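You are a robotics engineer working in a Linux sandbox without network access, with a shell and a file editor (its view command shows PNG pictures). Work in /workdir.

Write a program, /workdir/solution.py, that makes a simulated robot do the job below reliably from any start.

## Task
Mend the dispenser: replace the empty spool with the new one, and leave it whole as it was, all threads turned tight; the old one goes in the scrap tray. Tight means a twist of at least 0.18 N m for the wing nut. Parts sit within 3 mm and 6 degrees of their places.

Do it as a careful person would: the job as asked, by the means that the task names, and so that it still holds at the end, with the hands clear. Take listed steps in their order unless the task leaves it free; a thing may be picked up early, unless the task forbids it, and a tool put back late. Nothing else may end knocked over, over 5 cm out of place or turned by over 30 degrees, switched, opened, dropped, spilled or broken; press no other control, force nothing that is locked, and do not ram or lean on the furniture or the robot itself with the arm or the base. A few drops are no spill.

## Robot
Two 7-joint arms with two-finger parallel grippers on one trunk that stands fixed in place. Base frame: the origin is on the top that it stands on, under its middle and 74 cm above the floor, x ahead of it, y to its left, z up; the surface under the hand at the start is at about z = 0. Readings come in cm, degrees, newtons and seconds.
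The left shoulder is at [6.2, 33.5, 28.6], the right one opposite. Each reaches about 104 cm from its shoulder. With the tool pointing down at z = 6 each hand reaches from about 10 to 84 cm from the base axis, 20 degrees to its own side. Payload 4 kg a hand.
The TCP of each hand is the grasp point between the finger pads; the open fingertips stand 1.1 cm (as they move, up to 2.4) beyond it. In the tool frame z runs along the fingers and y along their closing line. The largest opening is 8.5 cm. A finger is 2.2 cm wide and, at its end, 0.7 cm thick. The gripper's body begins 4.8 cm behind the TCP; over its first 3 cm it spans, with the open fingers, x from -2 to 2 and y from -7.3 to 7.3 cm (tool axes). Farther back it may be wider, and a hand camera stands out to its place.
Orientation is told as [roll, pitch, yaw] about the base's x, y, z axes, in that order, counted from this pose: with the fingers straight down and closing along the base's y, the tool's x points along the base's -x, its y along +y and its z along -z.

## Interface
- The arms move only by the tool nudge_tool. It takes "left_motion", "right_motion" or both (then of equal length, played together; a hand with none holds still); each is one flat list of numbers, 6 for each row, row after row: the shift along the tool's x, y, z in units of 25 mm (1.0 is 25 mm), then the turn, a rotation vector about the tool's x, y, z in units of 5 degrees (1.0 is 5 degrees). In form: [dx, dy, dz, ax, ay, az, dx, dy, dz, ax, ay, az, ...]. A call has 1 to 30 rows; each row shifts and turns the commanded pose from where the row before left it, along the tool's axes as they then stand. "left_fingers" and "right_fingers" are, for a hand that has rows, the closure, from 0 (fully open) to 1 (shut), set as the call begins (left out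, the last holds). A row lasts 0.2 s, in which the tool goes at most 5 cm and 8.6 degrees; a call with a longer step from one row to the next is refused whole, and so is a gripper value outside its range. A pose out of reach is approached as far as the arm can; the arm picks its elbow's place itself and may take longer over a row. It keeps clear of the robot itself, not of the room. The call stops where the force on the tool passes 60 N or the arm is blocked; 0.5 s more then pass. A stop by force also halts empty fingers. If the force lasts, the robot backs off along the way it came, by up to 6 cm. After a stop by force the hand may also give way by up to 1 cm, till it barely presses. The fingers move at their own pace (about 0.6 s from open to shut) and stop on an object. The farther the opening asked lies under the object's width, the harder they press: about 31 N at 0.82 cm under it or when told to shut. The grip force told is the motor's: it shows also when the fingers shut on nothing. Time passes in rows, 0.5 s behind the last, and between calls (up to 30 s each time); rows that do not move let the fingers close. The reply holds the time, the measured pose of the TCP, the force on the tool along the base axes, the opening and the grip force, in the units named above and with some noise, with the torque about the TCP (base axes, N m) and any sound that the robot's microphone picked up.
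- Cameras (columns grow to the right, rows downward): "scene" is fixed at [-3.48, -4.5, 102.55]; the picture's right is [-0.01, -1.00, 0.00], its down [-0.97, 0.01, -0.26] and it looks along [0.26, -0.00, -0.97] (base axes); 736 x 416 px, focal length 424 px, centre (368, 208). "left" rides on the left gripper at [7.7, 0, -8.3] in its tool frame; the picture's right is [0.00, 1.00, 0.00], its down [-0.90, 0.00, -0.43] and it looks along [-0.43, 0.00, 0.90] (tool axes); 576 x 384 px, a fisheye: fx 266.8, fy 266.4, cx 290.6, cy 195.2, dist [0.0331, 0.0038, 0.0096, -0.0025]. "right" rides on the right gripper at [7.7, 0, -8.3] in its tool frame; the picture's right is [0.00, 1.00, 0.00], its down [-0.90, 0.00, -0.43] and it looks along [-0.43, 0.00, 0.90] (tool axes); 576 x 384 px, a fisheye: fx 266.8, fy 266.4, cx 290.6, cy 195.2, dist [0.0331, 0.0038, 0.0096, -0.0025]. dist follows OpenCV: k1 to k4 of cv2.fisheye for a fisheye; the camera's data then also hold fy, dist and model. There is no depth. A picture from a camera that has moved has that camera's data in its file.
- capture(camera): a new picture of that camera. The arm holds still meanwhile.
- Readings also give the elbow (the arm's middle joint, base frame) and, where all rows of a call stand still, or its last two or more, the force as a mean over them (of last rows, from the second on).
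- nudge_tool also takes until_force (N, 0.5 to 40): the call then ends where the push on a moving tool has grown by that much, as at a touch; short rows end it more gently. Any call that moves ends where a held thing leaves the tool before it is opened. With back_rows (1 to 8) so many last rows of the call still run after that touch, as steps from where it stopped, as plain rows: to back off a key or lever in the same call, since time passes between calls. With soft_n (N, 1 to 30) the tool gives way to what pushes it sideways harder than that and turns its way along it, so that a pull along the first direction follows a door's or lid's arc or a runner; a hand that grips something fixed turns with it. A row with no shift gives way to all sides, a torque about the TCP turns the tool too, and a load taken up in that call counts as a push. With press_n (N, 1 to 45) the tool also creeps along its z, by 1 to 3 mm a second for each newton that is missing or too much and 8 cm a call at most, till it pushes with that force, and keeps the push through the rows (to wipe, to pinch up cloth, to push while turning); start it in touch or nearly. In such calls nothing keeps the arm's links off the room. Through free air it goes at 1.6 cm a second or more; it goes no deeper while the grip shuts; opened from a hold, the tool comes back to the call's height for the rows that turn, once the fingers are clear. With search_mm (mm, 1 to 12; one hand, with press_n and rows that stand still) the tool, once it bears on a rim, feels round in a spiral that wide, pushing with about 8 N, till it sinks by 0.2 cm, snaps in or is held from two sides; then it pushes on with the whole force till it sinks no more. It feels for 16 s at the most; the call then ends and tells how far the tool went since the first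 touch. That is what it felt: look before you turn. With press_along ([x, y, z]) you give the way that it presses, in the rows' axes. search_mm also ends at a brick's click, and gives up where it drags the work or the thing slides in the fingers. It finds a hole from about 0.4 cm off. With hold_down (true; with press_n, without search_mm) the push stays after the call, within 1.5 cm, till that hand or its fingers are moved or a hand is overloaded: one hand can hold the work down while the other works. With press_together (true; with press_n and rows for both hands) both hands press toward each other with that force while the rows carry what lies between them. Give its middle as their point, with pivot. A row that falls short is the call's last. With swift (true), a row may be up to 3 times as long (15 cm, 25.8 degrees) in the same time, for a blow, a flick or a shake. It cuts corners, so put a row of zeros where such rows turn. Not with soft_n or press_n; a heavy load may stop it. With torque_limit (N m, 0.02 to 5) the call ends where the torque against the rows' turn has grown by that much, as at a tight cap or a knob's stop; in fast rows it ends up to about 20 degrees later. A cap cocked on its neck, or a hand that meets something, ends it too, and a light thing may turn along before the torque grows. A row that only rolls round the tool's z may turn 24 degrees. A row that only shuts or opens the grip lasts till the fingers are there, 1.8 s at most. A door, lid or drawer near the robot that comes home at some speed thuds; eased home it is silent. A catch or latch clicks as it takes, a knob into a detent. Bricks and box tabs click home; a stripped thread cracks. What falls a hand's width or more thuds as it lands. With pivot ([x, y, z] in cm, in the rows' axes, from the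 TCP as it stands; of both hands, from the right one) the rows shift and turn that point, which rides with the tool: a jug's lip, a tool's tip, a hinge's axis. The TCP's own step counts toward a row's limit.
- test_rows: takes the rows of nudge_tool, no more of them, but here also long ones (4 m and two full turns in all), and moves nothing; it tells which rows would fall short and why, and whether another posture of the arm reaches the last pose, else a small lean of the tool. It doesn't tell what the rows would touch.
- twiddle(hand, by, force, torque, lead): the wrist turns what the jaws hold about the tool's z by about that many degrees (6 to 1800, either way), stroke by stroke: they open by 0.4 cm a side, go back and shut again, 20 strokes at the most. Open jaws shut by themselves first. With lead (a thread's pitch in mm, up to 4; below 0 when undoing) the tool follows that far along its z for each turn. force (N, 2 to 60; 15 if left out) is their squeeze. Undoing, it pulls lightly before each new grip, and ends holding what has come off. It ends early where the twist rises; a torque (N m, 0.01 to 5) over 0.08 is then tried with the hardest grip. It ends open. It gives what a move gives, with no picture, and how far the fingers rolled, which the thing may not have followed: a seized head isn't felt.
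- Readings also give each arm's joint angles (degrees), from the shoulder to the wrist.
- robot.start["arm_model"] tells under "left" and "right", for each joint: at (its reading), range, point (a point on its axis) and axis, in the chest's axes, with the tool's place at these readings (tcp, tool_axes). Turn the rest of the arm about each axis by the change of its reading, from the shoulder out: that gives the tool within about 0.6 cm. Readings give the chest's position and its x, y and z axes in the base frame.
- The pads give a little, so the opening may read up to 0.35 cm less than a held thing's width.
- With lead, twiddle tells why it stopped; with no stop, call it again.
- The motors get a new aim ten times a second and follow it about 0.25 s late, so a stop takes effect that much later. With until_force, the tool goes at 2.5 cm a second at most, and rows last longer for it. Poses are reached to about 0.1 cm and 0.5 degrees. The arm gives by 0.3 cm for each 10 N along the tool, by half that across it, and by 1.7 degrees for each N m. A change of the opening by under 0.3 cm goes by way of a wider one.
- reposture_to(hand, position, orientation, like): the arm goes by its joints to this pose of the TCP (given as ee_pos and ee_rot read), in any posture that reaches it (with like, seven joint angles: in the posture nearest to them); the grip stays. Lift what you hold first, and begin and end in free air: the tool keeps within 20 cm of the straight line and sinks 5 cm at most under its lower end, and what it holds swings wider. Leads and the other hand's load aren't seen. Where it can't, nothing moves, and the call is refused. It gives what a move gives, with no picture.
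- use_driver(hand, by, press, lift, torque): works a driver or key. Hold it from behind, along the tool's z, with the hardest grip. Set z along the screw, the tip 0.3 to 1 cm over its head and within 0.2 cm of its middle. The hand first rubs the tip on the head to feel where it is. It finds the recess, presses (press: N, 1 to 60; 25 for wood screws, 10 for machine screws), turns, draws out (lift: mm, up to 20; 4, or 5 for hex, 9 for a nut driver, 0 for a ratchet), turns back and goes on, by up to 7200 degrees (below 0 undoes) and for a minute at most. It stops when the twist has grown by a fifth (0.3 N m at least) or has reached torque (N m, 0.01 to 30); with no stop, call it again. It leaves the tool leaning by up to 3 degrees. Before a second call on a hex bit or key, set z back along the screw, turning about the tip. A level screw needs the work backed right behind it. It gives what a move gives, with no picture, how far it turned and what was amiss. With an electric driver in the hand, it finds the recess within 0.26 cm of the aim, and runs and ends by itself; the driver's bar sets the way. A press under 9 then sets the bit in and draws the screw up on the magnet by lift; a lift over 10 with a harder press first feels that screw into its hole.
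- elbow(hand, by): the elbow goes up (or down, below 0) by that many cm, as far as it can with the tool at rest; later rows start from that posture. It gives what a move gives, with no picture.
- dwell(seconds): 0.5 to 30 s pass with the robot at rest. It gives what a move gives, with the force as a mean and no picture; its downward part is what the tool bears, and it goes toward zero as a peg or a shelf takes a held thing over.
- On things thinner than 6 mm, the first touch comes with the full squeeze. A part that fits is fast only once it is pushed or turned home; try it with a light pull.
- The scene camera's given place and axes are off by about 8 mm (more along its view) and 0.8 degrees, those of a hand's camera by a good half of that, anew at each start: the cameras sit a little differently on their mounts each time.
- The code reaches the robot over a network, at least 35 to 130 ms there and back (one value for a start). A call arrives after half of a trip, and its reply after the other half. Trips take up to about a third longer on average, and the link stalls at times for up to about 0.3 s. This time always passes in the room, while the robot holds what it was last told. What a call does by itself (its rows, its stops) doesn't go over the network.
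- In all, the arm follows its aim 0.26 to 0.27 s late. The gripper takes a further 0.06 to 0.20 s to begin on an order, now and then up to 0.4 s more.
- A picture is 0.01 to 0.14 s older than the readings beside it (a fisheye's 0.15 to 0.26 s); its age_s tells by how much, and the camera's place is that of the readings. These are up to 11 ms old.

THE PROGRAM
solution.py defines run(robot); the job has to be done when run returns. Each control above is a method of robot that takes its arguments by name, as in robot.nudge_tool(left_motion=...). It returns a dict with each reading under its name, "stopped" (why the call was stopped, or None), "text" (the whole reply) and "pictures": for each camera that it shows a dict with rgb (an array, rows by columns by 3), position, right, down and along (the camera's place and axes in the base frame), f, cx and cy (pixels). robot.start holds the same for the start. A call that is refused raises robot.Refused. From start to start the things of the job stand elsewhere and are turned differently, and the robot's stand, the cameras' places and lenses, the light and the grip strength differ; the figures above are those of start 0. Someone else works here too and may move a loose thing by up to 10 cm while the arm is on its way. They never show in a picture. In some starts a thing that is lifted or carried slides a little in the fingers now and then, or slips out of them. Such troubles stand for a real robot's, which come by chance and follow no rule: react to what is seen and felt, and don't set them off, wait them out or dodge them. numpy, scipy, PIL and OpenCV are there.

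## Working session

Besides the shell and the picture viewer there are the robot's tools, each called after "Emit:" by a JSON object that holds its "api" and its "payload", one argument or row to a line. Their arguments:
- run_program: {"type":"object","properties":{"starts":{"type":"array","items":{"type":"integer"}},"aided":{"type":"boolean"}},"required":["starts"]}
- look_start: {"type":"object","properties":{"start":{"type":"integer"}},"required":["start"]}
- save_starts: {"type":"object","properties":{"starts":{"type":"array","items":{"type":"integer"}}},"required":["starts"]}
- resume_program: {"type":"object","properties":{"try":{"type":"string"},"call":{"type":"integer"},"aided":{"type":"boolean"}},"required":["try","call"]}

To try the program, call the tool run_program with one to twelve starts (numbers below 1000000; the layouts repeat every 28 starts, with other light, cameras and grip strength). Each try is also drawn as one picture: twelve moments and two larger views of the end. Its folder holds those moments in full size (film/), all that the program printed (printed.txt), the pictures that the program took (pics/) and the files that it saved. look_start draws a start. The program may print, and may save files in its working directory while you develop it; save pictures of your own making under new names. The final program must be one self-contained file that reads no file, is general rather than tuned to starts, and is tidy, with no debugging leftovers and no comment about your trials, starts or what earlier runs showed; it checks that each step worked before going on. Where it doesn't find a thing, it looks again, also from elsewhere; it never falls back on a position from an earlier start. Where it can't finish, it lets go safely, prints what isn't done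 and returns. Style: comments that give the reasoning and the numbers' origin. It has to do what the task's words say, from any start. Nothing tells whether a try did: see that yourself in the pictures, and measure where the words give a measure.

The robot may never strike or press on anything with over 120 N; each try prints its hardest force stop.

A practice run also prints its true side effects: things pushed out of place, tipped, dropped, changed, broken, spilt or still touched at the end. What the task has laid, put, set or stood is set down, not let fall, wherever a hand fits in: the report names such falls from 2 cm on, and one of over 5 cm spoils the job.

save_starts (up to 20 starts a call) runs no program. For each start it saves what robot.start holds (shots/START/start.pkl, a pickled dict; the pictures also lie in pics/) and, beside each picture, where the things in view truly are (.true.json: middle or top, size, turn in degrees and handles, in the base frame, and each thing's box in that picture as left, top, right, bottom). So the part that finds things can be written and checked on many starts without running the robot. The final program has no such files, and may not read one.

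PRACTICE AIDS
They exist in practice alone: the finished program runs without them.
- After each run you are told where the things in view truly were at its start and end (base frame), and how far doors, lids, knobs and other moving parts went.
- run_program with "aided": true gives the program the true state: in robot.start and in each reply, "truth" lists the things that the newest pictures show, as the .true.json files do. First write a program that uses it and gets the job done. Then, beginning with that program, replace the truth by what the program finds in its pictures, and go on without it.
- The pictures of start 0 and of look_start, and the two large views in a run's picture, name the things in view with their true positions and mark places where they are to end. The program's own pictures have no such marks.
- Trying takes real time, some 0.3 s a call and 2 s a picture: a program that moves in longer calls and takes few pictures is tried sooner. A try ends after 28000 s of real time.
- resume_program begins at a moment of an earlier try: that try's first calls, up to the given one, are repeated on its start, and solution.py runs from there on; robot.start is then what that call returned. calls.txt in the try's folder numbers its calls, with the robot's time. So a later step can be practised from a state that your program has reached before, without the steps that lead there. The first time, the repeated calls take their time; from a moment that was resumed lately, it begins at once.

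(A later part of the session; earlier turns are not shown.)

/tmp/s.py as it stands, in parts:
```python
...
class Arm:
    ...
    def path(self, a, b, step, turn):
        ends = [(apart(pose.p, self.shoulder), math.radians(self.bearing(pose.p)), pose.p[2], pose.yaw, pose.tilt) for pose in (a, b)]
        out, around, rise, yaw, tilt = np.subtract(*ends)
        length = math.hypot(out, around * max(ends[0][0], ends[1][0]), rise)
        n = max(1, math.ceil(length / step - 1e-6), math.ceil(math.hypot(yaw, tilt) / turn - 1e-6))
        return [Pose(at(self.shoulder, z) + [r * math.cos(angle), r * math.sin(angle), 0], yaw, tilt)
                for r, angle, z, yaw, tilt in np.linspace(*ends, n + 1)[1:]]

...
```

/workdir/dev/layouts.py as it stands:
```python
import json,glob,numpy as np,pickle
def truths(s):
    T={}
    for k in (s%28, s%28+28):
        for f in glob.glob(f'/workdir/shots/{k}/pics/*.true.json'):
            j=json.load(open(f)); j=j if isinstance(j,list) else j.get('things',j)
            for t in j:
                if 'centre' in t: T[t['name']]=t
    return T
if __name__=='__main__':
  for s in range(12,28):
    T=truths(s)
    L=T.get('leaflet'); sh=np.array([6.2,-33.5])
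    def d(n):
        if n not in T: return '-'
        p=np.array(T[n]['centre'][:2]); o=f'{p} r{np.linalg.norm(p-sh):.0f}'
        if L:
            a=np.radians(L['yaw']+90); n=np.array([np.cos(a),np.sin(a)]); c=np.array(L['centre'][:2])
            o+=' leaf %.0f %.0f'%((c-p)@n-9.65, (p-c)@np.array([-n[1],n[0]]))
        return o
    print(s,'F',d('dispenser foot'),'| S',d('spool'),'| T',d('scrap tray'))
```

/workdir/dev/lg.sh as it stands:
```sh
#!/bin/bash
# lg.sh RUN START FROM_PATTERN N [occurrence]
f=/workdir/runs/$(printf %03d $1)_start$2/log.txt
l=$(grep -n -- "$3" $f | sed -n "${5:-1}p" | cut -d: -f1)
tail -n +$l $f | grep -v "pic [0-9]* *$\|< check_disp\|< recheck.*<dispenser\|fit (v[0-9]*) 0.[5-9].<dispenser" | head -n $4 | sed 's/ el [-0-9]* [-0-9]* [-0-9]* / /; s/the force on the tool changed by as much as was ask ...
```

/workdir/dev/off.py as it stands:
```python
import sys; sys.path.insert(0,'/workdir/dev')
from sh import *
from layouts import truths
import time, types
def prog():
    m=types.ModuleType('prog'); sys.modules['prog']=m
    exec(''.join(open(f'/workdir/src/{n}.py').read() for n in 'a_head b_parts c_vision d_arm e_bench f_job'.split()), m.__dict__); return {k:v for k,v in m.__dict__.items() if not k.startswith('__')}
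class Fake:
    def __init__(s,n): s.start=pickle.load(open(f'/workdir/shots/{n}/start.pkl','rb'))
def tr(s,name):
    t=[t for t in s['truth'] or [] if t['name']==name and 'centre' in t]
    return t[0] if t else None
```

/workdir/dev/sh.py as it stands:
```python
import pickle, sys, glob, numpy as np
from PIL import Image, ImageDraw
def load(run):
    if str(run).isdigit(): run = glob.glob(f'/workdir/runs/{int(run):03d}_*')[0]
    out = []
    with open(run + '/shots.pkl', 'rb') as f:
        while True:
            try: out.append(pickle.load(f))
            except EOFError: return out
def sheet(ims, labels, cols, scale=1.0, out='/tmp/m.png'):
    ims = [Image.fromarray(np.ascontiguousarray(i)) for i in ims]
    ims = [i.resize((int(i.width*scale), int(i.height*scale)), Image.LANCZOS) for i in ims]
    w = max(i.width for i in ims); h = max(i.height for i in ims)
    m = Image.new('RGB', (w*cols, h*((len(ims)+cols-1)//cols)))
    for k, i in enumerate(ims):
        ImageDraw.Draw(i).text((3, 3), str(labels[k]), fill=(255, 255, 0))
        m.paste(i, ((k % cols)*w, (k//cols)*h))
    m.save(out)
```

Emit:
{"api": "run_program", "payload": {
  "starts": [7,9,8,6,11,13,14,16,17,18,19,20],
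  "aided": true
}}

```text
start 7: the program ran to its end; ended at 576 s after 257 calls; force stops 0; side effects: none; picture: runs/024_start7/film.png
truly, at the start (base frame, cm): dispenser foot middle [24.1, -10.2, 4.9], turned -92.0 degrees; spool middle [38.6, -21.6, 2.9], turned 123.0 degrees; brake disc middle [24.1, -10.2, 8.5], turned -92.0 degrees; wing nut middle [24.1, -10.2, 10.2], turned -92.0 degrees; empty spool middle [24.1, -10.2, 5.0], turned -92.0 degrees; scrap tray top [33.5, 12.0, 0.4], turned -90.0 degrees; leaflet middle [58.0, -15.6, 13.3], turned -93.0 degrees; scrap tray middle [33.5, 12.0, 1.3], turned -90.0 degrees; strap buckle middle [33.0, 29.5, 0.7], turned -30.0 degrees
truly, at the end (base frame, cm): dispenser foot middle [24.0, -10.1, 4.9], turned -92.0 degrees; spool middle [24.0, -10.2, 5.0], turned 145.0 degrees; brake disc middle [24.0, -10.1, 8.5], turned -94.0 degrees; wing nut middle [24.0, -10.1, 10.2], turned -13.0 degrees; empty spool middle [33.7, 12.2, 3.3], turned -88.0 degrees; scrap tray top [33.5, 12.0, 0.4], turned -90.0 degrees; case lid middle [46.5, 53.0, 2.5], turned -88.0 degrees; sample case middle [30.5, 53.0, 1.1], turned -90.0 degrees; scrap tray middle [33.5, 12.0, 1.3], turned -90.0 degrees; two-hole stopper middle [39.5, 36.5, 0.7], turned -55.0 degrees; leaflet middle [58.0, -15.6, 13.3], turned -93.0 degrees; ball stopper middle [26.5, 36.0, 1.1], turned -90.0 degrees; strap buckle middle [33.0, 29.5, 0.7], turned -30.0 degrees; stock carton middle [65.5, 55.0, 5.0], turned -93.0 degrees
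The dispenser is mended.

start 9: the program ran to its end; ended at 583 s after 270 calls; force stops 0; side effects: none; picture: runs/024_start9/film.png
truly, at the start (base frame, cm): dispenser foot middle [20.8, -6.0, 4.9], turned -155.0 degrees; spool middle [39.0, -11.5, 2.9], turned 1.0 degrees; brake disc middle [20.8, -6.0, 8.5], turned -155.0 degrees; wing nut middle [20.8, -6.0, 10.2], turned -155.0 degrees; empty spool middle [20.8, -6.0, 5.0], turned -155.0 degrees; scrap tray top [33.5, 12.0, 0.4], turned -90.0 degrees; leaflet middle [58.2, -20.6, 13.3], turned -84.0 degrees; scrap tray middle [33.5, 12.0, 1.3], turned -90.0 degrees; strap buckle middle [33.0, 29.5, 0.7], turned -30.0 degrees
truly, at the end (base frame, cm): dispenser foot middle [20.9, -6.0, 4.9], turned -155.0 degrees; spool middle [20.9, -6.0, 5.0], turned 38.0 degrees; brake disc middle [20.9, -6.0, 8.5], turned -156.0 degrees; wing nut middle [20.9, -6.0, 10.2], turned -3.0 degrees; empty spool middle [33.7, 12.2, 3.3], turned -167.0 degrees; scrap tray top [33.5, 12.0, 0.4], turned -90.0 degrees; scrap tray middle [33.5, 12.0, 1.3], turned -90.0 degrees; case lid middle [46.5, 53.0, 2.5], turned -88.0 degrees; sample case middle [30.5, 53.0, 1.1], turned -90.0 degrees; two-hole stopper middle [39.5, 36.5, 0.7], turned -55.0 degrees; ball stopper middle [26.5, 36.0, 1.1], turned -90.0 degrees; strap buckle middle [33.0, 29.5, 0.7], turned -30.0 degrees; wheel stopper middle [26.5, 69.5, 0.7], turned 60.0 degrees; stock carton middle [65.5, 55.0, 5.0], turned -93.0 degrees; leaflet middle [58.2, -20.6, 13.3], turned -84.0 degrees
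The dispenser is mended.

start 8: the program ran to its end; ended at 582 s after 271 calls; force stops 0; side effects: none; picture: runs/024_start8/film.png
truly, at the start (base frame, cm): dispenser foot middle [29.3, -52.0, 4.9], turned -75.0 degrees; spool middle [13.3, -63.6, 2.9], turned -112.0 degrees; brake disc middle [29.3, -52.0, 8.5], turned -75.0 degrees; wing nut middle [29.3, -52.0, 10.2], turned -75.0 degrees; empty spool middle [29.3, -52.0, 5.0], turned -75.0 degrees; scrap tray top [23.5, -33.0, 0.4], turned -90.0 degrees; leaflet middle [51.2, -59.3, 13.3], turned -91.0 degrees; stock carton middle [55.5, 10.0, 5.0], turned -93.0 degrees; case lid middle [36.5, 8.0, 2.5], turned -88.0 degrees; two-hole stopper middle [29.5, -8.5, 0.7], turned -55.0 degrees
truly, at the end (base frame, cm): dispenser foot middle [29.3, -52.0, 4.9], turned -75.0 degrees; spool middle [29.3, -52.1, 5.0], turned -66.0 degrees; brake disc middle [29.3, -52.0, 8.5], turned -76.0 degrees; wing nut middle [29.3, -52.0, 10.2], turned 73.0 degrees; empty spool middle [23.9, -32.9, 3.3], turned -36.0 degrees; scrap tray top [23.5, -33.0, 0.4], turned -90.0 degrees; leaflet middle [51.2, -59.3, 13.3], turned -91.0 degrees; scrap tray middle [23.5, -33.0, 1.3], turned -90.0 degrees; case lid middle [36.5, 8.0, 2.5], turned -88.0 degrees; sample case middle [20.5, 8.0, 1.1], turned -90.0 degrees; two-hole stopper middle [29.5, -8.5, 0.7], turned -55.0 degrees; ball stopper middle [16.5, -9.0, 1.1], turned -90.0 degrees; strap buckle middle [23.0, -15.5, 0.7], turned -30.0 degrees; wheel stopper middle [16.5, 24.5, 0.7], turned 60.0 degrees; stock carton middle [55.5, 10.0, 5.0], turned -93.0 degrees
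The dispenser is mended.

start 6: the program ran to its end; ended at 616 s after 284 calls; force stops 0; side effects: none; picture: runs/024_start6/film.png
truly, at the start (base frame, cm): dispenser foot middle [21.9, -52.1, 4.9], turned -61.0 degrees; spool middle [26.3, -80.2, 2.9], turned 171.0 degrees; brake disc middle [21.9, -52.1, 8.5], turned -61.0 degrees; wing nut middle [21.9, -52.1, 10.2], turned -61.0 degrees; empty spool middle [21.9, -52.1, 5.0], turned -61.0 degrees; scrap tray top [28.5, -33.0, 0.4], turned -90.0 degrees; leaflet middle [53.8, -57.7, 13.3], turned -95.0 degrees; case lid middle [41.5, 8.0, 2.5], turned -88.0 degrees; two-hole stopper middle [34.5, -8.5, 0.7], turned -55.0 degrees; stock carton middle [60.5, 10.0, 5.0], turned -93.0 degrees; strap buckle middle [28.0, -15.5, 0.7], turned -30.0 degrees; ball stopper middle [21.5, -9.0, 1.1], turned -90.0 degrees; sample case middle [25.5, 8.0, 1.1], turned -90.0 degrees
truly, at the end (base frame, cm): dispenser foot middle [21.9, -52.2, 4.9], turned -62.0 degrees; spool middle [22.0, -52.1, 5.0], turned -143.0 degrees; brake disc middle [21.9, -52.1, 8.5], turned -61.0 degrees; wing nut middle [21.9, -52.2, 10.2], turned 57.0 degrees; empty spool middle [31.2, -33.2, 3.3], turned -40.0 degrees; scrap tray top [28.5, -33.0, 0.4], turned -90.0 degrees; scrap tray middle [28.5, -33.0, 1.3], turned -90.0 degrees; sample case middle [25.5, 8.0, 1.1], turned -90.0 degrees; case lid middle [41.5, 8.0, 2.5], turned -88.0 degrees; leaflet middle [53.8, -57.7, 13.3], turned -95.0 degrees; ball stopper middle [21.5, -9.0, 1.1], turned -90.0 degrees; two-hole stopper middle [34.5, -8.5, 0.7], turned -55.0 degrees; wheel stopper middle [21.5, 24.5, 0.7], turned 60.0 degrees; strap buckle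 middle [28.0, -15.5, 0.7], turned -30.0 degrees
The dispenser is mended.

start 11: the program ran to its end; ended at 593 s after 268 calls; force stops 0; side effects: none; picture: runs/024_start11/film.png
truly, at the start (base frame, cm): dispenser foot middle [19.3, -11.4, 4.9], turned -136.0 degrees; spool middle [36.3, -16.3, 2.9], turned 76.0 degrees; brake disc middle [19.3, -11.4, 8.5], turned -136.0 degrees; wing nut middle [19.3, -11.4, 10.2], turned -136.0 degrees; empty spool middle [19.3, -11.4, 5.0], turned -136.0 degrees; scrap tray top [33.5, 12.0, 0.4], turned -90.0 degrees; leaflet middle [56.7, -19.2, 13.3], turned -87.0 degrees; scrap tray middle [33.5, 12.0, 1.3], turned -90.0 degrees
truly, at the end (base frame, cm): dispenser foot middle [19.2, -11.3, 4.9], turned -137.0 degrees; spool middle [19.2, -11.4, 5.0], turned 134.0 degrees; brake disc middle [19.2, -11.4, 8.5], turned -137.0 degrees; wing nut middle [19.2, -11.3, 10.2], turned -14.0 degrees; empty spool middle [33.8, 12.1, 3.3], turned -157.0 degrees; scrap tray top [33.5, 12.0, 0.4], turned -90.0 degrees; case lid middle [46.5, 53.0, 2.5], turned -88.0 degrees; sample case middle [30.5, 53.0, 1.1], turned -90.0 degrees; two-hole stopper middle [39.5, 36.5, 0.7], turned -55.0 degrees; scrap tray middle [33.5, 12.0, 1.3], turned -90.0 degrees; ball stopper middle [26.5, 36.0, 1.1], turned -90.0 degrees; strap buckle middle [33.0, 29.5, 0.7], turned -30.0 degrees; leaflet middle [56.7, -19.2, 13.3], turned -87.0 degrees; wheel stopper middle [26.5, 69.5, 0.7], turned 60.0 degrees; stock carton middle [65.5, 55.0, 5.0], turned -93.0 degrees
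The dispenser is mended.

start 13: the program ran to its end; ended at 584 s after 262 calls; force stops 0; side effects: none; picture: runs/024_start13/film.png
truly, at the start (base frame, cm): dispenser foot middle [22.1, -56.0, 4.9], turned -100.0 degrees; spool middle [24.6, -75.9, 2.9], turned 52.0 degrees; brake disc middle [22.1, -56.0, 8.5], turned -100.0 degrees; wing nut middle [22.1, -56.0, 10.2], turned -100.0 degrees; empty spool middle [22.1, -56.0, 5.0], turned -100.0 degrees; scrap tray top [28.5, -33.0, 0.4], turned -90.0 degrees; case lid middle [41.5, 8.0, 2.5], turned -88.0 degrees; two-hole stopper middle [34.5, -8.5, 0.7], turned -55.0 degrees; stock carton middle [60.5, 10.0, 5.0], turned -93.0 degrees; strap buckle middle [28.0, -15.5, 0.7], turned -30.0 degrees; sample case middle [25.5, 8.0, 1.1], turned -90.0 degrees; ball stopper middle [21.5, -9.0, 1.1], turned -90.0 degrees
truly, at the end (base frame, cm): dispenser foot middle [22.1, -56.0, 4.9], turned -100.0 degrees; spool middle [22.0, -56.1, 5.0], turned 62.0 degrees; brake disc middle [22.0, -56.1, 8.5], turned -98.0 degrees; wing nut middle [22.1, -56.0, 10.2], turned -123.0 degrees; empty spool middle [28.7, -32.7, 3.3], turned -44.0 degrees; scrap tray top [28.5, -33.0, 0.4], turned -90.0 degrees; sample case middle [25.5, 8.0, 1.1], turned -90.0 degrees; scrap tray middle [28.5, -33.0, 1.3], turned -90.0 degrees; case lid middle [41.5, 8.0, 2.5], turned -88.0 degrees; leaflet middle [51.7, -40.7, 13.3], turned -100.0 degrees; ball stopper middle [21.5, -9.0, 1.1], turned -90.0 degrees; two-hole stopper middle [34.5, -8.5, 0.7], turned -55.0 degrees; wheel stopper middle [21.5, 24.5, 0.7], turned 60.0 degrees; strap buckle middle [28.0, -15.5, 0.7], turned -30.0 degrees
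The dispenser is mended.

start 14: the program ran to its end; ended at 545 s after 251 calls; force stops 0; side effects: none; picture: runs/024_start14/film.png
truly, at the start (base frame, cm): dispenser foot middle [20.8, -53.7, 4.9], turned -95.0 degrees; spool middle [25.7, -69.4, 2.9], turned -106.0 degrees; brake disc middle [20.8, -53.7, 8.5], turned -95.0 degrees; wing nut middle [20.8, -53.7, 10.2], turned -95.0 degrees; empty spool middle [20.8, -53.7, 5.0], turned -95.0 degrees; scrap tray top [33.5, -33.0, 0.4], turned -90.0 degrees; case lid middle [46.5, 8.0, 2.5], turned -88.0 degrees; two-hole stopper middle [39.5, -8.5, 0.7], turned -55.0 degrees; stock carton middle [65.5, 10.0, 5.0], turned -93.0 degrees; strap buckle middle [33.0, -15.5, 0.7], turned -30.0 degrees; sample case middle [30.5, 8.0, 1.1], turned -90.0 degrees; ball stopper middle [26.5, -9.0, 1.1], turned -90.0 degrees
truly, at the end (base frame, cm): dispenser foot middle [20.7, -53.7, 4.9], turned -96.0 degrees; spool middle [20.8, -53.6, 5.0], turned -98.0 degrees; brake disc middle [20.8, -53.6, 8.5], turned -93.0 degrees; wing nut middle [20.7, -53.7, 10.2], turned -121.0 degrees; empty spool middle [33.6, -32.7, 3.3], turned -40.0 degrees; scrap tray top [33.5, -33.0, 0.4], turned -90.0 degrees; sample case middle [30.5, 8.0, 1.1], turned -90.0 degrees; scrap tray middle [33.5, -33.0, 1.3], turned -90.0 degrees; ball stopper middle [26.5, -9.0, 1.1], turned -90.0 degrees; case lid middle [46.5, 8.0, 2.5], turned -88.0 degrees; two-hole stopper middle [39.5, -8.5, 0.7], turned -55.0 degrees; wheel stopper middle [26.5, 24.5, 0.7], turned 60.0 degrees; leaflet middle [56.2, -42.9, 13.3], turned -103.0 degrees; strap buckle middle [33.0, -15.5, 0.7], turned -30.0 degrees
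The dispenser is mended.

start 16: the program ran to its end; ended at 562 s after 262 calls; force stops 0; side effects: none; picture: runs/024_start16/film.png
truly, at the start (base frame, cm): dispenser foot middle [23.7, -48.8, 4.9], turned -158.0 degrees; spool middle [37.8, -66.4, 2.9], turned -75.0 degrees; brake disc middle [23.7, -48.8, 8.5], turned -158.0 degrees; wing nut middle [23.7, -48.8, 10.2], turned -158.0 degrees; empty spool middle [23.7, -48.8, 5.0], turned -158.0 degrees; scrap tray top [33.5, -28.0, 0.4], turned -90.0 degrees; leaflet middle [55.0, -54.3, 13.3], turned -82.0 degrees; two-hole stopper middle [39.5, -3.5, 0.7], turned -55.0 degrees; scrap tray middle [33.5, -28.0, 1.3], turned -90.0 degrees; strap buckle middle [33.0, -10.5, 0.7], turned -30.0 degrees; case lid middle [46.5, 13.0, 2.5], turned -88.0 degrees; ball stopper middle [26.5, -4.0, 1.1], turned -90.0 degrees; sample case middle [30.5, 13.0, 1.1], turned -90.0 degrees; stock carton middle [65.5, 15.0, 5.0], turned -93.0 degrees
truly, at the end (base frame, cm): dispenser foot middle [23.7, -48.8, 4.9], turned -158.0 degrees; spool middle [23.8, -48.8, 5.0], turned -71.0 degrees; brake disc middle [23.7, -48.8, 8.5], turned -156.0 degrees; wing nut middle [23.7, -48.8, 10.2], turned -109.0 degrees; empty spool middle [33.8, -27.7, 3.3], turned -105.0 degrees; scrap tray top [33.5, -28.0, 0.4], turned -90.0 degrees; sample case middle [30.5, 13.0, 1.1], turned -90.0 degrees; scrap tray middle [33.5, -28.0, 1.3], turned -90.0 degrees; leaflet middle [55.0, -54.3, 13.3], turned -82.0 degrees; case lid middle [46.5, 13.0, 2.5], turned -88.0 degrees; ball stopper middle [26.5, -4.0, 1.1], turned -90.0 degrees; two-hole stopper middle [39.5, -3.5, 0.7], turned -55.0 degrees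; strap buckle middle [33.0, -10.5, 0.7], turned -30.0 degrees; wheel stopper middle [26.5, 29.5, 0.7], turned 60.0 degrees
The dispenser is mended.

start 17: the program ran to its end; ended at 567 s after 259 calls; force stops 0; side effects: none; picture: runs/024_start17/film.png
truly, at the start (base frame, cm): dispenser foot middle [23.6, -5.1, 4.9], turned -78.0 degrees; spool middle [26.3, -20.6, 2.9], turned 9.0 degrees; brake disc middle [23.6, -5.1, 8.5], turned -78.0 degrees; wing nut middle [23.6, -5.1, 10.2], turned -78.0 degrees; empty spool middle [23.6, -5.1, 5.0], turned -78.0 degrees; scrap tray top [33.5, 12.0, 0.4], turned -90.0 degrees; leaflet middle [60.7, 2.0, 13.3], turned -92.0 degrees; scrap tray middle [33.5, 12.0, 1.3], turned -90.0 degrees; strap buckle middle [33.0, 29.5, 0.7], turned -30.0 degrees; two-hole stopper middle [39.5, 36.5, 0.7], turned -55.0 degrees
truly, at the end (base frame, cm): dispenser foot middle [23.6, -5.1, 4.9], turned -78.0 degrees; spool middle [23.6, -5.1, 5.0], turned 34.0 degrees; brake disc middle [23.6, -5.1, 8.5], turned -80.0 degrees; wing nut middle [23.6, -5.1, 10.2], turned -10.0 degrees; empty spool middle [33.8, 12.1, 3.3], turned -78.0 degrees; scrap tray top [33.5, 12.0, 0.4], turned -90.0 degrees; scrap tray middle [33.5, 12.0, 1.3], turned -90.0 degrees; case lid middle [46.5, 53.0, 2.5], turned -88.0 degrees; sample case middle [30.5, 53.0, 1.1], turned -90.0 degrees; two-hole stopper middle [39.5, 36.5, 0.7], turned -55.0 degrees; ball stopper middle [26.5, 36.0, 1.1], turned -90.0 degrees; strap buckle middle [33.0, 29.5, 0.7], turned -30.0 degrees; leaflet middle [60.7, 2.0, 13.3], turned -92.0 degrees; wheel stopper middle [26.5, 69.5, 0.7], turned 60.0 degrees; stock carton middle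 [65.5, 55.0, 5.0], turned -93.0 degrees
The dispenser is mended.

start 18: the program ran to its end; ended at 553 s after 244 calls; force stops 0; side effects: none; picture: runs/024_start18/film.png
truly, at the start (base frame, cm): dispenser foot middle [24.7, -46.6, 4.9], turned -127.0 degrees; spool middle [25.1, -65.1, 2.9], turned 7.0 degrees; brake disc middle [24.7, -46.6, 8.5], turned -127.0 degrees; wing nut middle [24.7, -46.6, 10.2], turned -127.0 degrees; empty spool middle [24.7, -46.6, 5.0], turned -127.0 degrees; scrap tray top [28.5, -23.0, 0.4], turned -90.0 degrees; leaflet middle [53.9, -54.1, 13.3], turned -94.0 degrees; two-hole stopper middle [34.5, 1.5, 0.7], turned -55.0 degrees; strap buckle middle [28.0, -5.5, 0.7], turned -30.0 degrees; case lid middle [41.5, 18.0, 2.5], turned -88.0 degrees; stock carton middle [60.5, 20.0, 5.0], turned -93.0 degrees; ball stopper middle [21.5, 1.0, 1.1], turned -90.0 degrees
truly, at the end (base frame, cm): dispenser foot middle [24.7, -46.6, 4.9], turned -127.0 degrees; spool middle [24.7, -46.6, 5.0], turned 31.0 degrees; brake disc middle [24.7, -46.5, 8.5], turned -127.0 degrees; wing nut middle [24.7, -46.6, 10.2], turned -108.0 degrees; empty spool middle [28.8, -22.8, 3.3], turned -66.0 degrees; scrap tray top [28.5, -23.0, 0.4], turned -90.0 degrees; case lid middle [41.5, 18.0, 2.5], turned -88.0 degrees; leaflet middle [53.9, -54.1, 13.3], turned -94.0 degrees; scrap tray middle [28.5, -23.0, 1.3], turned -90.0 degrees; sample case middle [25.5, 18.0, 1.1], turned -90.0 degrees; two-hole stopper middle [34.5, 1.5, 0.7], turned -55.0 degrees; stock carton middle [60.5, 20.0, 5.0], turned -93.0 degrees; ball stopper middle [21.5, 1.0, 1.1], turned -90.0 degrees; strap buckle middle [28.0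, -5.5, 0.7], turned -30.0 degrees; wheel stopper middle [21.5, 34.5, 0.7], turned 60.0 degrees
The dispenser is mended.

start 19: the program ran to its end; ended at 561 s after 260 calls; force stops 0; side effects: none; picture: runs/024_start19/film.png
truly, at the start (base frame, cm): dispenser foot middle [23.7, -5.2, 4.9], turned -67.0 degrees; spool middle [34.8, -20.0, 2.9], turned 156.0 degrees; brake disc middle [23.7, -5.2, 8.5], turned -67.0 degrees; wing nut middle [23.7, -5.2, 10.2], turned -67.0 degrees; empty spool middle [23.7, -5.2, 5.0], turned -67.0 degrees; scrap tray top [33.5, 12.0, 0.4], turned -90.0 degrees; leaflet middle [52.9, -21.6, 13.3], turned -96.0 degrees; scrap tray middle [33.5, 12.0, 1.3], turned -90.0 degrees; strap buckle middle [33.0, 29.5, 0.7], turned -30.0 degrees; two-hole stopper middle [39.5, 36.5, 0.7], turned -55.0 degrees; ball stopper middle [26.5, 36.0, 1.1], turned -90.0 degrees
truly, at the end (base frame, cm): dispenser foot middle [23.7, -5.2, 4.9], turned -67.0 degrees; spool middle [23.7, -5.2, 5.0], turned -171.0 degrees; brake disc middle [23.8, -5.2, 8.5], turned -67.0 degrees; wing nut middle [23.7, -5.2, 10.2], turned -7.0 degrees; empty spool middle [33.5, 12.1, 3.3], turned -65.0 degrees; scrap tray top [33.5, 12.0, 0.4], turned -90.0 degrees; scrap tray middle [33.5, 12.0, 1.3], turned -90.0 degrees; case lid middle [46.5, 53.0, 2.5], turned -88.0 degrees; sample case middle [30.5, 53.0, 1.1], turned -90.0 degrees; leaflet middle [52.9, -21.6, 13.3], turned -96.0 degrees; two-hole stopper middle [39.5, 36.5, 0.7], turned -55.0 degrees; ball stopper middle [26.5, 36.0, 1.1], turned -90.0 degrees; strap buckle middle [33.0, 29.5, 0.7], turned -30.0 degrees; wheel stopper middle [26.5, 69.5, 0.7],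 turned 60.0 degrees; stock carton middle [65.5, 55.0, 5.0], turned -93.0 degrees
The dispenser is mended.

start 20: the program ran to its end; ended at 592 s after 267 calls; force stops 0; side effects: none; picture: runs/024_start20/film.png
truly, at the start (base frame, cm): dispenser foot middle [30.2, -47.8, 4.9], turned -111.0 degrees; spool middle [19.1, -63.6, 2.9], turned 157.0 degrees; brake disc middle [30.2, -47.8, 8.5], turned -111.0 degrees; wing nut middle [30.2, -47.8, 10.2], turned -111.0 degrees; empty spool middle [30.2, -47.8, 5.0], turned -111.0 degrees; scrap tray top [28.5, -28.0, 0.4], turned -90.0 degrees; leaflet middle [53.9, -51.8, 13.3], turned -99.0 degrees; stock carton middle [60.5, 15.0, 5.0], turned -93.0 degrees; case lid middle [41.5, 13.0, 2.5], turned -88.0 degrees; two-hole stopper middle [34.5, -3.5, 0.7], turned -55.0 degrees; scrap tray middle [28.5, -28.0, 1.3], turned -90.0 degrees; strap buckle middle [28.0, -10.5, 0.7], turned -30.0 degrees; ball stopper middle [21.5, -4.0, 1.1], turned -90.0 degrees; sample case middle [25.5, 13.0, 1.1], turned -90.0 degrees
truly, at the end (base frame, cm): dispenser foot middle [30.2, -47.8, 4.9], turned -111.0 degrees; spool middle [30.2, -47.8, 5.0], turned -169.0 degrees; brake disc middle [30.2, -47.9, 8.5], turned -103.0 degrees; wing nut middle [30.2, -47.8, 10.2], turned -104.0 degrees; empty spool middle [28.6, -28.0, 3.3], turned -67.0 degrees; scrap tray top [28.5, -28.0, 0.4], turned -90.0 degrees; leaflet middle [53.9, -51.8, 13.3], turned -99.0 degrees; scrap tray middle [28.5, -28.0, 1.3], turned -90.0 degrees; case lid middle [41.5, 13.0, 2.5], turned -88.0 degrees; sample case middle [25.5, 13.0, 1.1], turned -90.0 degrees; two-hole stopper middle [34.5, -3.5, 0.7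], turned -55.0 degrees; ball stopper middle [21.5, -4.0, 1.1], turned -90.0 degrees; strap buckle middle [28.0, -10.5, 0.7], turned -30.0 degrees; wheel stopper middle [21.5, 29.5, 0.7], turned 60.0 degrees; stock carton middle [60.5, 15.0, 5.0], turned -93.0 degrees
The dispenser is mended.
```

```bash
cd /workdir; dev/lg.sh 24 6 "> scrap" 45; grep -c "> inspect" runs/024_*/log.txt
```

```text
> scrap
343 r n16  p 31.62 -33.13 16.01 r -0.3 -0.1 179.6 F -1.0 -0.1 0.4 Tz 0.0 gap 5.39 q7 -22 E(31.6 -33.1 13.0 y-41 t1) dH[0.03 -0.01 -0.06]
fit (v29) 0.59<scrap tray 31.26 -33.25 1.25 h89 l0 err 2.76 -0.25 tz 1.3 ty -90.0 tt 0> share 0.59 
< recheck v29 <scrap tray 31.66 -33.20 1.25 h89 l0 err 3.16 -0.20 tz 1.3 ty -90.0 tt 0> = <scrap tray 31.26 -33.25 1.25 h89 l0 err 2.76 -0.25 tz 1.3 ty -90.0 tt 0> [0.1s]
> set_down [31.3 -33.2 0.4]
< choose generator = (P[31.3 -33.2 6.4 y-181 t0], None) [2.2s]
348 r n8  p 31.28 -33.14 9.45 r -0.3 0.0 179.6 F -0.3 -1.6 0.1 Tz 0.01 gap 5.39 q7 -38 E(31.2 -33.1 6.4 y-41 t1) dH[-0.03 -0.02 -0.02]
350 r n14 {'until': 4} p 31.24 -33.19 6.35 r -0.3 -0.1 179.6 F -1.0 0.9 0.0 Tz 0.01 gap 5.39 q7 -48 E(31.2 -33.2 3.3 y-40 t0) dH[0.01 0.03 -0.02] stop 9 : FORCE
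351 r n3 {'right': 0.15} p 31.23 -33.19 6.35 r 0.0 0.2 179.6 F 0.4 -0.7 0.8 Tz -0.02 gap 7.3 q7 -48  dH[0.01 0.01 -0.02]
353 r n6 {'until': 8} p 31.27 -33.18 9.38 r 0.0 0.3 179.6 F -0.9 0.7 -0.3 Tz -0.03 gap 7.3 q7 -39 
354 r n2  p 31.26 -33.17 9.36 r 0.0 0.2 179.6 F -0.1 -0.4 -1.2 Tz -0.03 gap 7.3 q7 -39 
fit (v30) 0.78<empty spool 31.13 -33.22 3.30 h19 l0 err -0.07 -0.02 tz 3.3 ty -40.0 tt 0> share 0.00 
< recheck v30 <empty spool 31.19 -33.17 3.30 h20 l0 err -0.01 0.03 tz 3.3 ty -40.0 tt 0> = <empty spool 31.13 -33.22 3.30 h19 l0 err -0.07 -0.02 tz 3.3 ty -40.0 tt 0> [0.1s]
< release <empty spool 31.19 -33.17 3.30 h20 l0 err -0.01 0.03 tz 3.3 ty -40.0 tt 0> = <empty spool 31.13 -33.22 3.30 h19 l0 err -0.07 -0.02 tz 3.3 ty -40.0 tt 0> [0.1s]
< set_down = <empty spool 31.13 -33.22 3.30 h19 l0 err -0.07 -0.02 tz 3.3 ty -40.0 tt 0> [2.4s]
> shift new spool method
> pick new spool
< choose generator = (P[26.3 -80.3 6.0 y-247 t0], True) [1.4s]
362 r n26 {'right': 0.15} p 26.33 -80.21 8.99 r 0.3 0.0 113.3 F 0.3 0.6 0.8 Tz 0.01 gap 7.3 q7 -20 
fit (v31) 0.82<new spool 26.29 -80.23 2.90 h4 l0 err -0.01 -0.03 tz 2.9 ty 171.0 tt 0> share 0.14 
< recheck v31 <new spool 26.28 -80.26 2.90 h4 l0 err -0.02 -0.06 tz 2.9 ty 171.0 tt 0> = <new spool 26.29 -80.23 2.90 h4 l0 err -0.01 -0.03 tz 2.9 ty 171.0 tt 0> [0.1s]
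363 r n1  p 26.34 -80.21 9.00 r 0.3 0.0 113.3 F 0.3 -0.2 0.6 Tz -0.03 gap 7.3 q7 -20 
366 r n12 {'until': 6} p 26.34 -80.25 6.10 r 0.3 0.0 113.3 F 0.0 0.4 -0.1 Tz 0.0 gap 7.3 q7 -21 
367 r n3 {'right': 1.0} p 26.36 -80.25 6.14 r 0.2 0.0 113.3 F -0.4 -0.5 2.6 Tz -0.02 gap 5.57 q7 -21 
369 r n4 {'until': 8} p 26.31 -80.23 8.04 r 0.0 -0.1 113.3 F 0.4 0.0 -1.0 Tz 0.03 gap 5.57 q7 -20 S(26.3 -80.2 4.8 y171 t0) dH[0.02 -0.00 -0.00]
> thread
> over_spindle
< choose generator = (P[22.0 -52.1 8.2 y-200 t0], None) [0.2s]
374 r n21  p 22.04 -52.18 17.42 r -0.1 0.2 159.5 F -0.6 0.0 -0.4 Tz 0.03 gap 5.57 q7 18 S(22.0 -52.1 14.2 y-142 t1) dH[-0.03 -0.06 -0.02]
375 r n1  p 21.98 -52.16 16.85 r 0.0 0.2 159.6 F 1.0 -0.1 0.1 Tz 0.0 gap 5.57 q7 16 S(22.0 -52.1 13.6 y-142 t1) dH[0.04 -0.06 0.01]
387 r n3 {'press': [-0.0034906514152237317, -0.0, 0.9999939076577903], 'searc': 5} p 21.97 -52.18 8.82 r -0.1 0.2 159.5 F -0.1 0.5 -1.4 Tz 0.0 gap 5.57 q7 -5 S(21.9 -52.1 5.6 y-142 t1) dH[-0
389 r n9 {'until': 4} p 22.01 -52.17 8.23 r -0.1 0.2 159.6 F -0.3 -0.3 0.1 Tz 0.0 gap 5.57 q7 -7 S(22.0 -52.1 5.0 y-142 t1) dH[0.01 -0.06 -0.01] stop 6 : FORCE
390 r n3 {'right': 0.15} p 22.02 -52.16 8.24 r 0.3 0.0 159.5 F -0.4 0.3 0.2 Tz -0.01 gap 7.25 q7 -8 S(22.0 -52.1 5.0 y-142 t0) dH[0.01 -0.07 -0.00]
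393 r n10 {'until': 8} p 22.01 -52.16 12.75 r 0.4 0.0 159.5 F -0.1 -1.2 -0.5 Tz 0.0 gap 7.25 q7 5 
394 r n2  p 22.01 -52.16 12.75 r 0.3 0.0 159.5 F -0.5 0.8 0.7 Tz -0.01 gap 7.25 q7 5 
fit (v33) 0.71<new spool 22.00 -52.10 5.00 h-0 l0 err 0.00 -0.00 tz 5.0 ty -142.0 tt 0> share 0.12 
< recheck v33 <new spool 21.92 -52.12 5.00 h0 l0 err -0.08 -0.02 tz 5.0 ty -142.0 tt 0> = <new spool 22.00 -52.10 5.00 h-0 l0 err 0.00 -0.00 tz 5.0 ty -142.0 tt 0> [0.1s]
< release <new spool 21.92 -52.12 5.00 h0 l0 err -0.08 -0.02 tz 5.0 ty -142.0 tt 0> = <new spool 22.00 -52.10 5.00 h-0 l0 err 0.00 -0.00 tz 5.0 ty -142.0 tt 0> [0.2s]
> shift brake disc method
> pick brake disc
< choose generator = (P[19.1 -67.9 2.6 y-249 t0], True) [1.8s]
399 r n11 {'right': 0.38} p 19.17 -68.00 4.88 r 0.1 -0.1 110.9 F 0.1 0.3 0.2 Tz 0.0 gap 5.24 q7 -24 
fit (v34) 0.84<brake disc 19.15 -67.92 0.60 h-19 l0 err 0.05 -0.02 tz 0.6 ty -80.0 tt 0> share 0.00 
< recheck v34 <brake disc 19.12 -67.92 0.60 h-19 l0 err 0.02 -0.02 tz 0.6 ty -80.0 tt 0> = <brake disc 19.15 -67.92 0.60 h-19 l0 err 0.05 -0.02 tz 0.6 ty -80.0 tt 0> [0.1s]
400 r n1  p 19.18 -67.99 4.89 r 0.2 -0.1 110.9 F -0.3 -0.4 0.2 Tz -0.03 gap 5.24 q7 -24 
runs/024_start11/log.txt:2
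runs/024_start13/log.txt:2
runs/024_start14/log.txt:2
runs/024_start16/log.txt:2
runs/024_start17/log.txt:2
runs/024_start18/log.txt:2
runs/024_start19/log.txt:2
runs/024_start20/log.txt:2
runs/024_start6/log.txt:5
runs/024_start7/log.txt:2
runs/024_start8/log.txt:2
runs/024_start9/log.txt:2
```

```bash
cd /workdir; W=420 dev/lg.sh 24 6 "> find scrap" 80 | grep -v "^[0-9]* r n"; grep -h "< inspect.*scrap" runs/024_*/log.txt | cut -c1-120
```

```text
> find scrap tray [21.9 -52.1 0.0] (((v1, v2, v3), [21.9 -52.1 0.0], 42), ((vs), [34.0 -33.0 38.0], 60))
< candidates (v1, v2, v3) scrap tray [21.9 -52.1 0.0] 42 = (<scrap tray 28.99 -36.92 1.25 h0 l0 err 0.49 -3.92 tz 1.3 ty -90.0 tt 0>, <scrap tray 29.12 -36.92 1.25 h0 l0 err 0.62 -3.92 tz 1.3 ty -90.0 tt 0>, <scrap tray 25.12 -33.32 1.25 h0 l0 err -3.38 -0.32 tz 1.3 ty -90.0 tt 0>, <scrap tray 25.12 -33.41 1.25 h0 l0 err -3.38 -0.41 tz 1.3 ty -90.0 tt 0>) [2.2s]
> inspect <scrap tray 28.99 -36.92 1.25 h0 l0 err 0.49 -3.92 tz 1.3 ty -90.0 tt 0>
35 l n8  p 26.92 5.06 38.11 r 0.0 -0.3 -8.4 F 0.9 -0.1 0.3 Tz 0.01 gap 8.53 q7 135 
fit (v7, v8, v9) 0.82<scrap tray 28.77 -33.28 1.25 h-1 l0 err 0.27 -0.28 tz 1.3 ty -90.0 tt 0> share 0.89 
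fit (v7, v8, v9) 0.82<scrap tray 28.77 -33.28 1.25 h-1 l0 err 0.27 -0.28 tz 1.3 ty -90.0 tt 0> share 0.89 
fit (v7, v8, v9) 0.82<scrap tray 28.77 -33.28 1.25 h-1 l0 err 0.27 -0.28 tz 1.3 ty -90.0 tt 0> share 0.89 
> inspect <scrap tray 25.12 -33.32 1.25 h0 l0 err -3.38 -0.32 tz 1.3 ty -90.0 tt 0>
fit (v10, v11, v12) 0.82<scrap tray 28.68 -33.34 1.25 h-1 l0 err 0.18 -0.34 tz 1.3 ty -90.0 tt 0> share 0.89 
fit (v10, v11, v12) 0.82<scrap tray 28.68 -33.34 1.25 h-1 l0 err 0.18 -0.34 tz 1.3 ty -90.0 tt 0> share 0.89 
fit (v10, v11, v12) 0.82<scrap tray 28.68 -33.34 1.25 h-1 l0 err 0.18 -0.34 tz 1.3 ty -90.0 tt 0> share 0.89 
< candidates (vs) scrap tray [34.0 -33.0 38.0] 60 = (<scrap tray 30.80 -34.07 1.25 h0 l0 err 2.30 -1.07 tz 1.3 ty -90.0 tt 0>, <scrap tray 29.07 -37.40 1.25 h0 l0 err 0.57 -4.40 tz 1.3 ty -90.0 tt 0>, <scrap tray 30.80 -37.40 1.25 h0 l0 err 2.30 -4.40 tz 1.3 ty -90.0 tt 0>, <scrap tray 25.20 -34.07 1.25 h0 l0 err -3.30 -1.07 tz 1.3 ty -90.0 tt 0>) [0.6s]
> inspect <scrap tray 30.80 -34.07 1.25 h0 l0 err 2.30 -1.07 tz 1.3 ty -90.0 tt 0>
fit (v13, v14, v15) 0.82<scrap tray 28.71 -33.23 1.25 h-1 l0 err 0.21 -0.23 tz 1.3 ty -90.0 tt 0> share 0.89 
fit (v13, v14, v15) 0.82<scrap tray 28.71 -33.23 1.25 h-1 l0 err 0.21 -0.23 tz 1.3 ty -90.0 tt 0> share 0.89 
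fit (v13, v14, v15) 0.82<scrap tray 28.71 -33.23 1.25 h-1 l0 err 0.21 -0.23 tz 1.3 ty -90.0 tt 0> share 0.89 
< candidates (v16, v17) scrap tray [21.9 -52.1 18.0] 24.00 = (<scrap tray 28.72 -33.59 1.25 h0 l0 err 0.22 -0.59 tz 1.3 ty -90.0 tt 0>, <scrap tray 28.72 -33.32 1.25 h0 l0 err 0.22 -0.32 tz 1.3 ty -90.0 tt 0>, <scrap tray 28.72 -37.19 1.25 h0 l0 err 0.22 -4.19 tz 1.3 ty -90.0 tt 0>, <scrap tray 30.72 -33.54 1.25 h0 l0 err 2.22 -0.54 tz 1.3 ty -90.0 tt 0>) [1.3s]
> inspect <scrap tray 35.96 -37.50 1.25 h0 l0 err 7.46 -4.50 tz 1.3 ty -90.0 tt 0>
fit (v18, v19, v20) 0.53<scrap tray 31.67 -33.20 1.25 h-1 l0 err 3.17 -0.20 tz 1.3 ty -90.0 tt 0> share 0.68 
fit (v18, v19, v20) 0.53<scrap tray 31.67 -33.20 1.25 h-1 l0 err 3.17 -0.20 tz 1.3 ty -90.0 tt 0> share 0.68 
fit (v18, v19, v20) 0.53<scrap tray 31.66 -33.20 1.25 h89 l0 err 3.16 -0.20 tz 1.3 ty -90.0 tt 0> share 0.68 
< inspect = <scrap tray 31.66 -33.20 1.25 h89 l0 err 3.16 -0.20 tz 1.3 ty -90.0 tt 0> [3.1s]
< find = <scrap tray 31.66 -33.20 1.25 h89 l0 err 3.16 -0.20 tz 1.3 ty -90.0 tt 0> [16.5s]
> find new spool [21.9 -52.1 0.0] (((v1, v2, v3), [21.9 -52.1 0.0], 42), ((vs), [34.0 -33.0 38.0], 60))
< candidates (v1, v2, v3) new spool [21.9 -52.1 0.0] 42 = (<new spool 25.68 -80.20 2.90 h0 l0 err -0.62 0.00 tz 2.9 ty 171.0 tt 0>, <new spool 25.52 -80.52 2.90 h0 l0 err -0.78 -0.32 tz 2.9 ty 171.0 tt 0>, <new spool 26.32 -81.80 2.81 h108 l90 err 0.02 -1.60 tz 2.9 ty 171.0 tt 0>, <new spool 25.92 -80.92 2.81 h168 l90 err -0.38 -0.72 tz 2.9 ty 171.0 tt 0>) [2.4s]
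> inspect <new spool 25.68 -80.20 2.90 h0 l0 err -0.62 0.00 tz 2.9 ty 171.0 tt 0>
fit (v21, v22, v23) 0.78<new spool 26.28 -80.26 2.89 h4 l0 err -0.02 -0.06 tz 2.9 ty 171.0 tt 0> share 0.09 
fit (v21, v22, v23) 0.78<new spool 26.28 -80.26 2.89 h4 l0 err -0.02 -0.06 tz 2.9 ty 171.0 tt 0> share 0.09 
fit (v21, v22, v23) 0.78<new spool 26.28 -80.26 2.89 h4 l0 err -0.02 -0.06 tz 2.9 ty 171.0 tt 0> share 0.09 
fit (v21, v22, v23) 0.28<new spool 26.56 -79.84 2.97 h58 l91 err 0.26 0.36 tz 2.9 ty 171.0 tt 0> share 0.06 
fit (v21, v22, v23) 0.35<new spool 25.74 -80.29 2.81 h22 l94 err -0.56 -0.09 tz 2.9 ty 171.0 tt 0> share 0.09 
fit (v21, v22, v23) 0.33<new spool 26.00 -79.76 2.99 h134 l86 err -0.30 0.44 tz 2.9 ty 171.0 tt 0> share 0.09 
< inspect = <new spool 26.28 -80.26 2.90 h4 l0 err -0.02 -0.06 tz 2.9 ty 171.0 tt 0> [5.0s]
< find = <new spool 26.28 -80.26 2.90 h4 l0 err -0.02 -0.06 tz 2.9 ty 171.0 tt 0> [7.4s]
> shift nut method
> pick nut
< choose generator = (P[21.9 -52.1 11.8 y-244 t0], True) [1.2s]
fit (v24) 0.57<nut 21.93 -52.09 10.20 h-63 l0 err 0.03 0.01 tz 10.2 ty -61.0 tt 0> share 0.00 
< recheck v24 <nut 21.92 -52.12 10.20 h-64 l0 err 0.02 -0.02 tz 10.2 ty -61.0 tt 0> = <nut 21.93 -52.09 10.20 h-63 l0 err 0.03 0.01 tz 10.2 ty -61.0 tt 0> [0.1s]
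> unscrew
  < inspect = <scrap tray 33.73 12.24 1.25 h-0 l0 err 0.23 0.24 tz 1.3 ty -90.0 tt 0> [2.8s]
  < inspect = <scrap tray 28.77 -32.76 1.25 h-1 l0 err 0.27 0.24 tz 1.3 ty -90.0 tt 0> [2.6s]
  < inspect = <scrap tray 33.68 -32.72 1.25 h-0 l0 err 0.18 0.28 tz 1.3 ty -90.0 tt 0> [2.7s]
  < inspect = <scrap tray 33.72 -27.73 1.25 h-0 l0 err 0.22 0.27 tz 1.3 ty -90.0 tt 0> [2.4s]
  < inspect = <scrap tray 33.72 11.73 1.25 h0 l0 err 0.22 -0.27 tz 1.3 ty -90.0 tt 0> [2.8s]
  < inspect = <scrap tray 28.69 -22.77 1.25 h-0 l0 err 0.19 0.23 tz 1.3 ty -90.0 tt 0> [2.7s]
  < inspect = <scrap tray 33.68 11.79 1.25 h0 l0 err 0.18 -0.21 tz 1.3 ty -90.0 tt 0> [2.8s]
  < inspect = <scrap tray 28.71 -28.20 1.25 h0 l0 err 0.21 -0.20 tz 1.3 ty -90.0 tt 0> [2.6s]
  < inspect = <scrap tray 31.66 -33.20 1.25 h89 l0 err 3.16 -0.20 tz 1.3 ty -90.0 tt 0> [3.1s]
  < inspect = <scrap tray 33.72 12.23 1.25 h-1 l0 err 0.22 0.23 tz 1.3 ty -90.0 tt 0> [2.5s]
  < inspect = <scrap tray 23.71 -32.79 1.25 h-0 l0 err 0.21 0.21 tz 1.3 ty -90.0 tt 0> [2.9s]
  < inspect = <scrap tray 33.75 12.21 1.25 h0 l0 err 0.25 0.21 tz 1.3 ty -90.0 tt 0> [2.6s]
```

```bash
cd /workdir; python - <<'E'
import sys; sys.path.insert(0,'dev')
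from off import *
S=load('runs/024_start6')
idx=[1,2,3,7,8,9,10,11,12,13,14,15]
sheet([S[i]['pic']['rgb'] for i in idx], idx, 4, 0.7)
E
```

```text
(no output)
```

View /tmp/m.png

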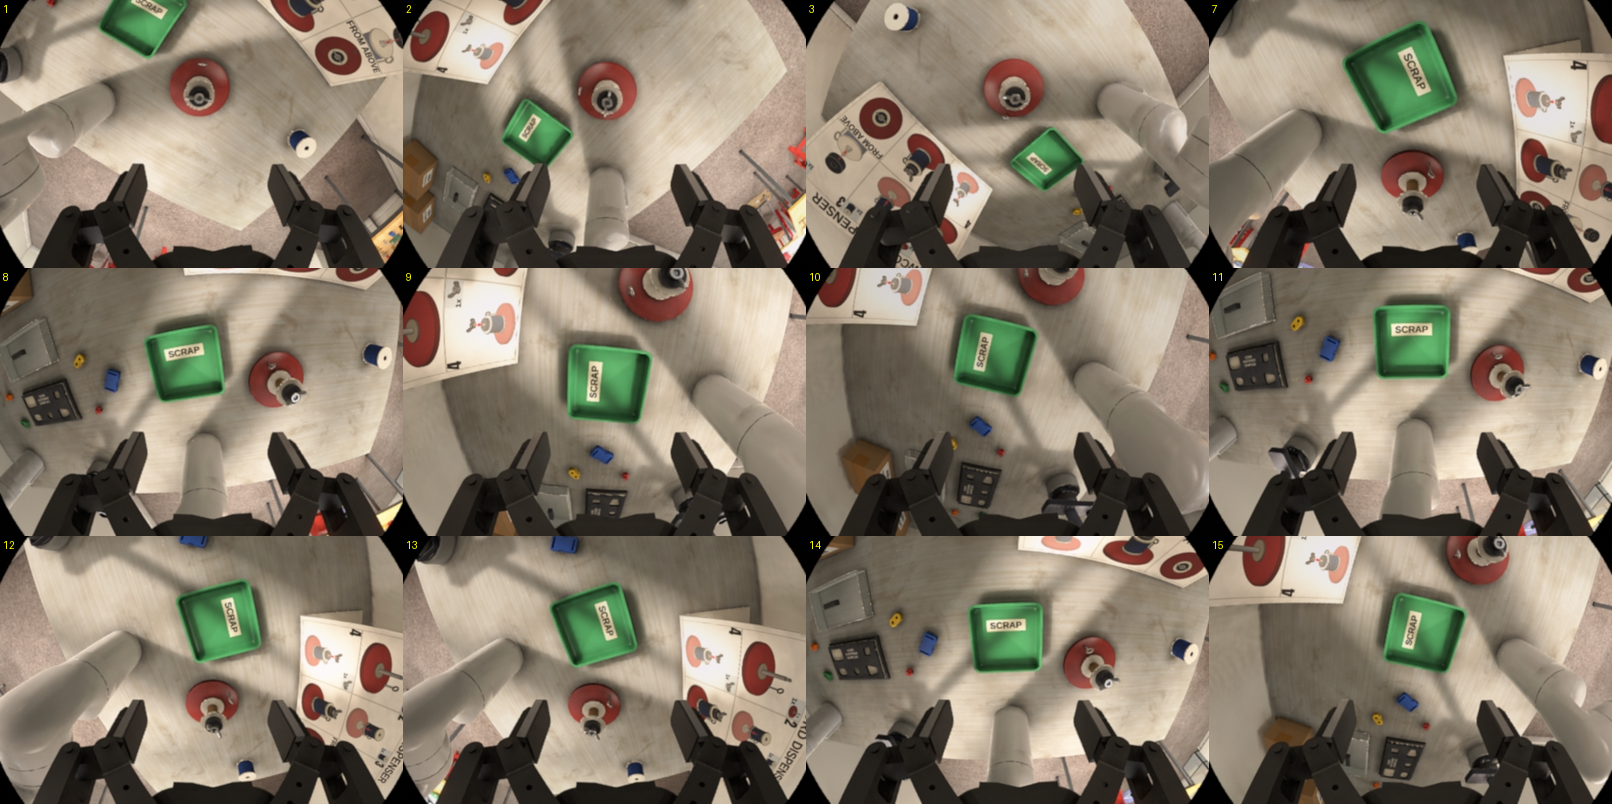

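```bash
cd /workdir; python - <<'E'
import sys; sys.path.insert(0,'dev')
from off import *
import cv2
ims=[];lab=[]
for n in (6,7,8,9,11,13,14,16,17,18,19,20):
    b=cv2.imread(f'runs/024_start{n}/bench.png'); g=b[...,0].astype(int)
    o=np.dstack([np.where(g>128,g,40),np.where(g>128,g,g),np.where(g>128,g,40)]).astype(np.uint8)
    ims.append(o[60:]); lab.append(n)
sheet(ims,lab,4,0.6)
E
```

```text
(no output)
```

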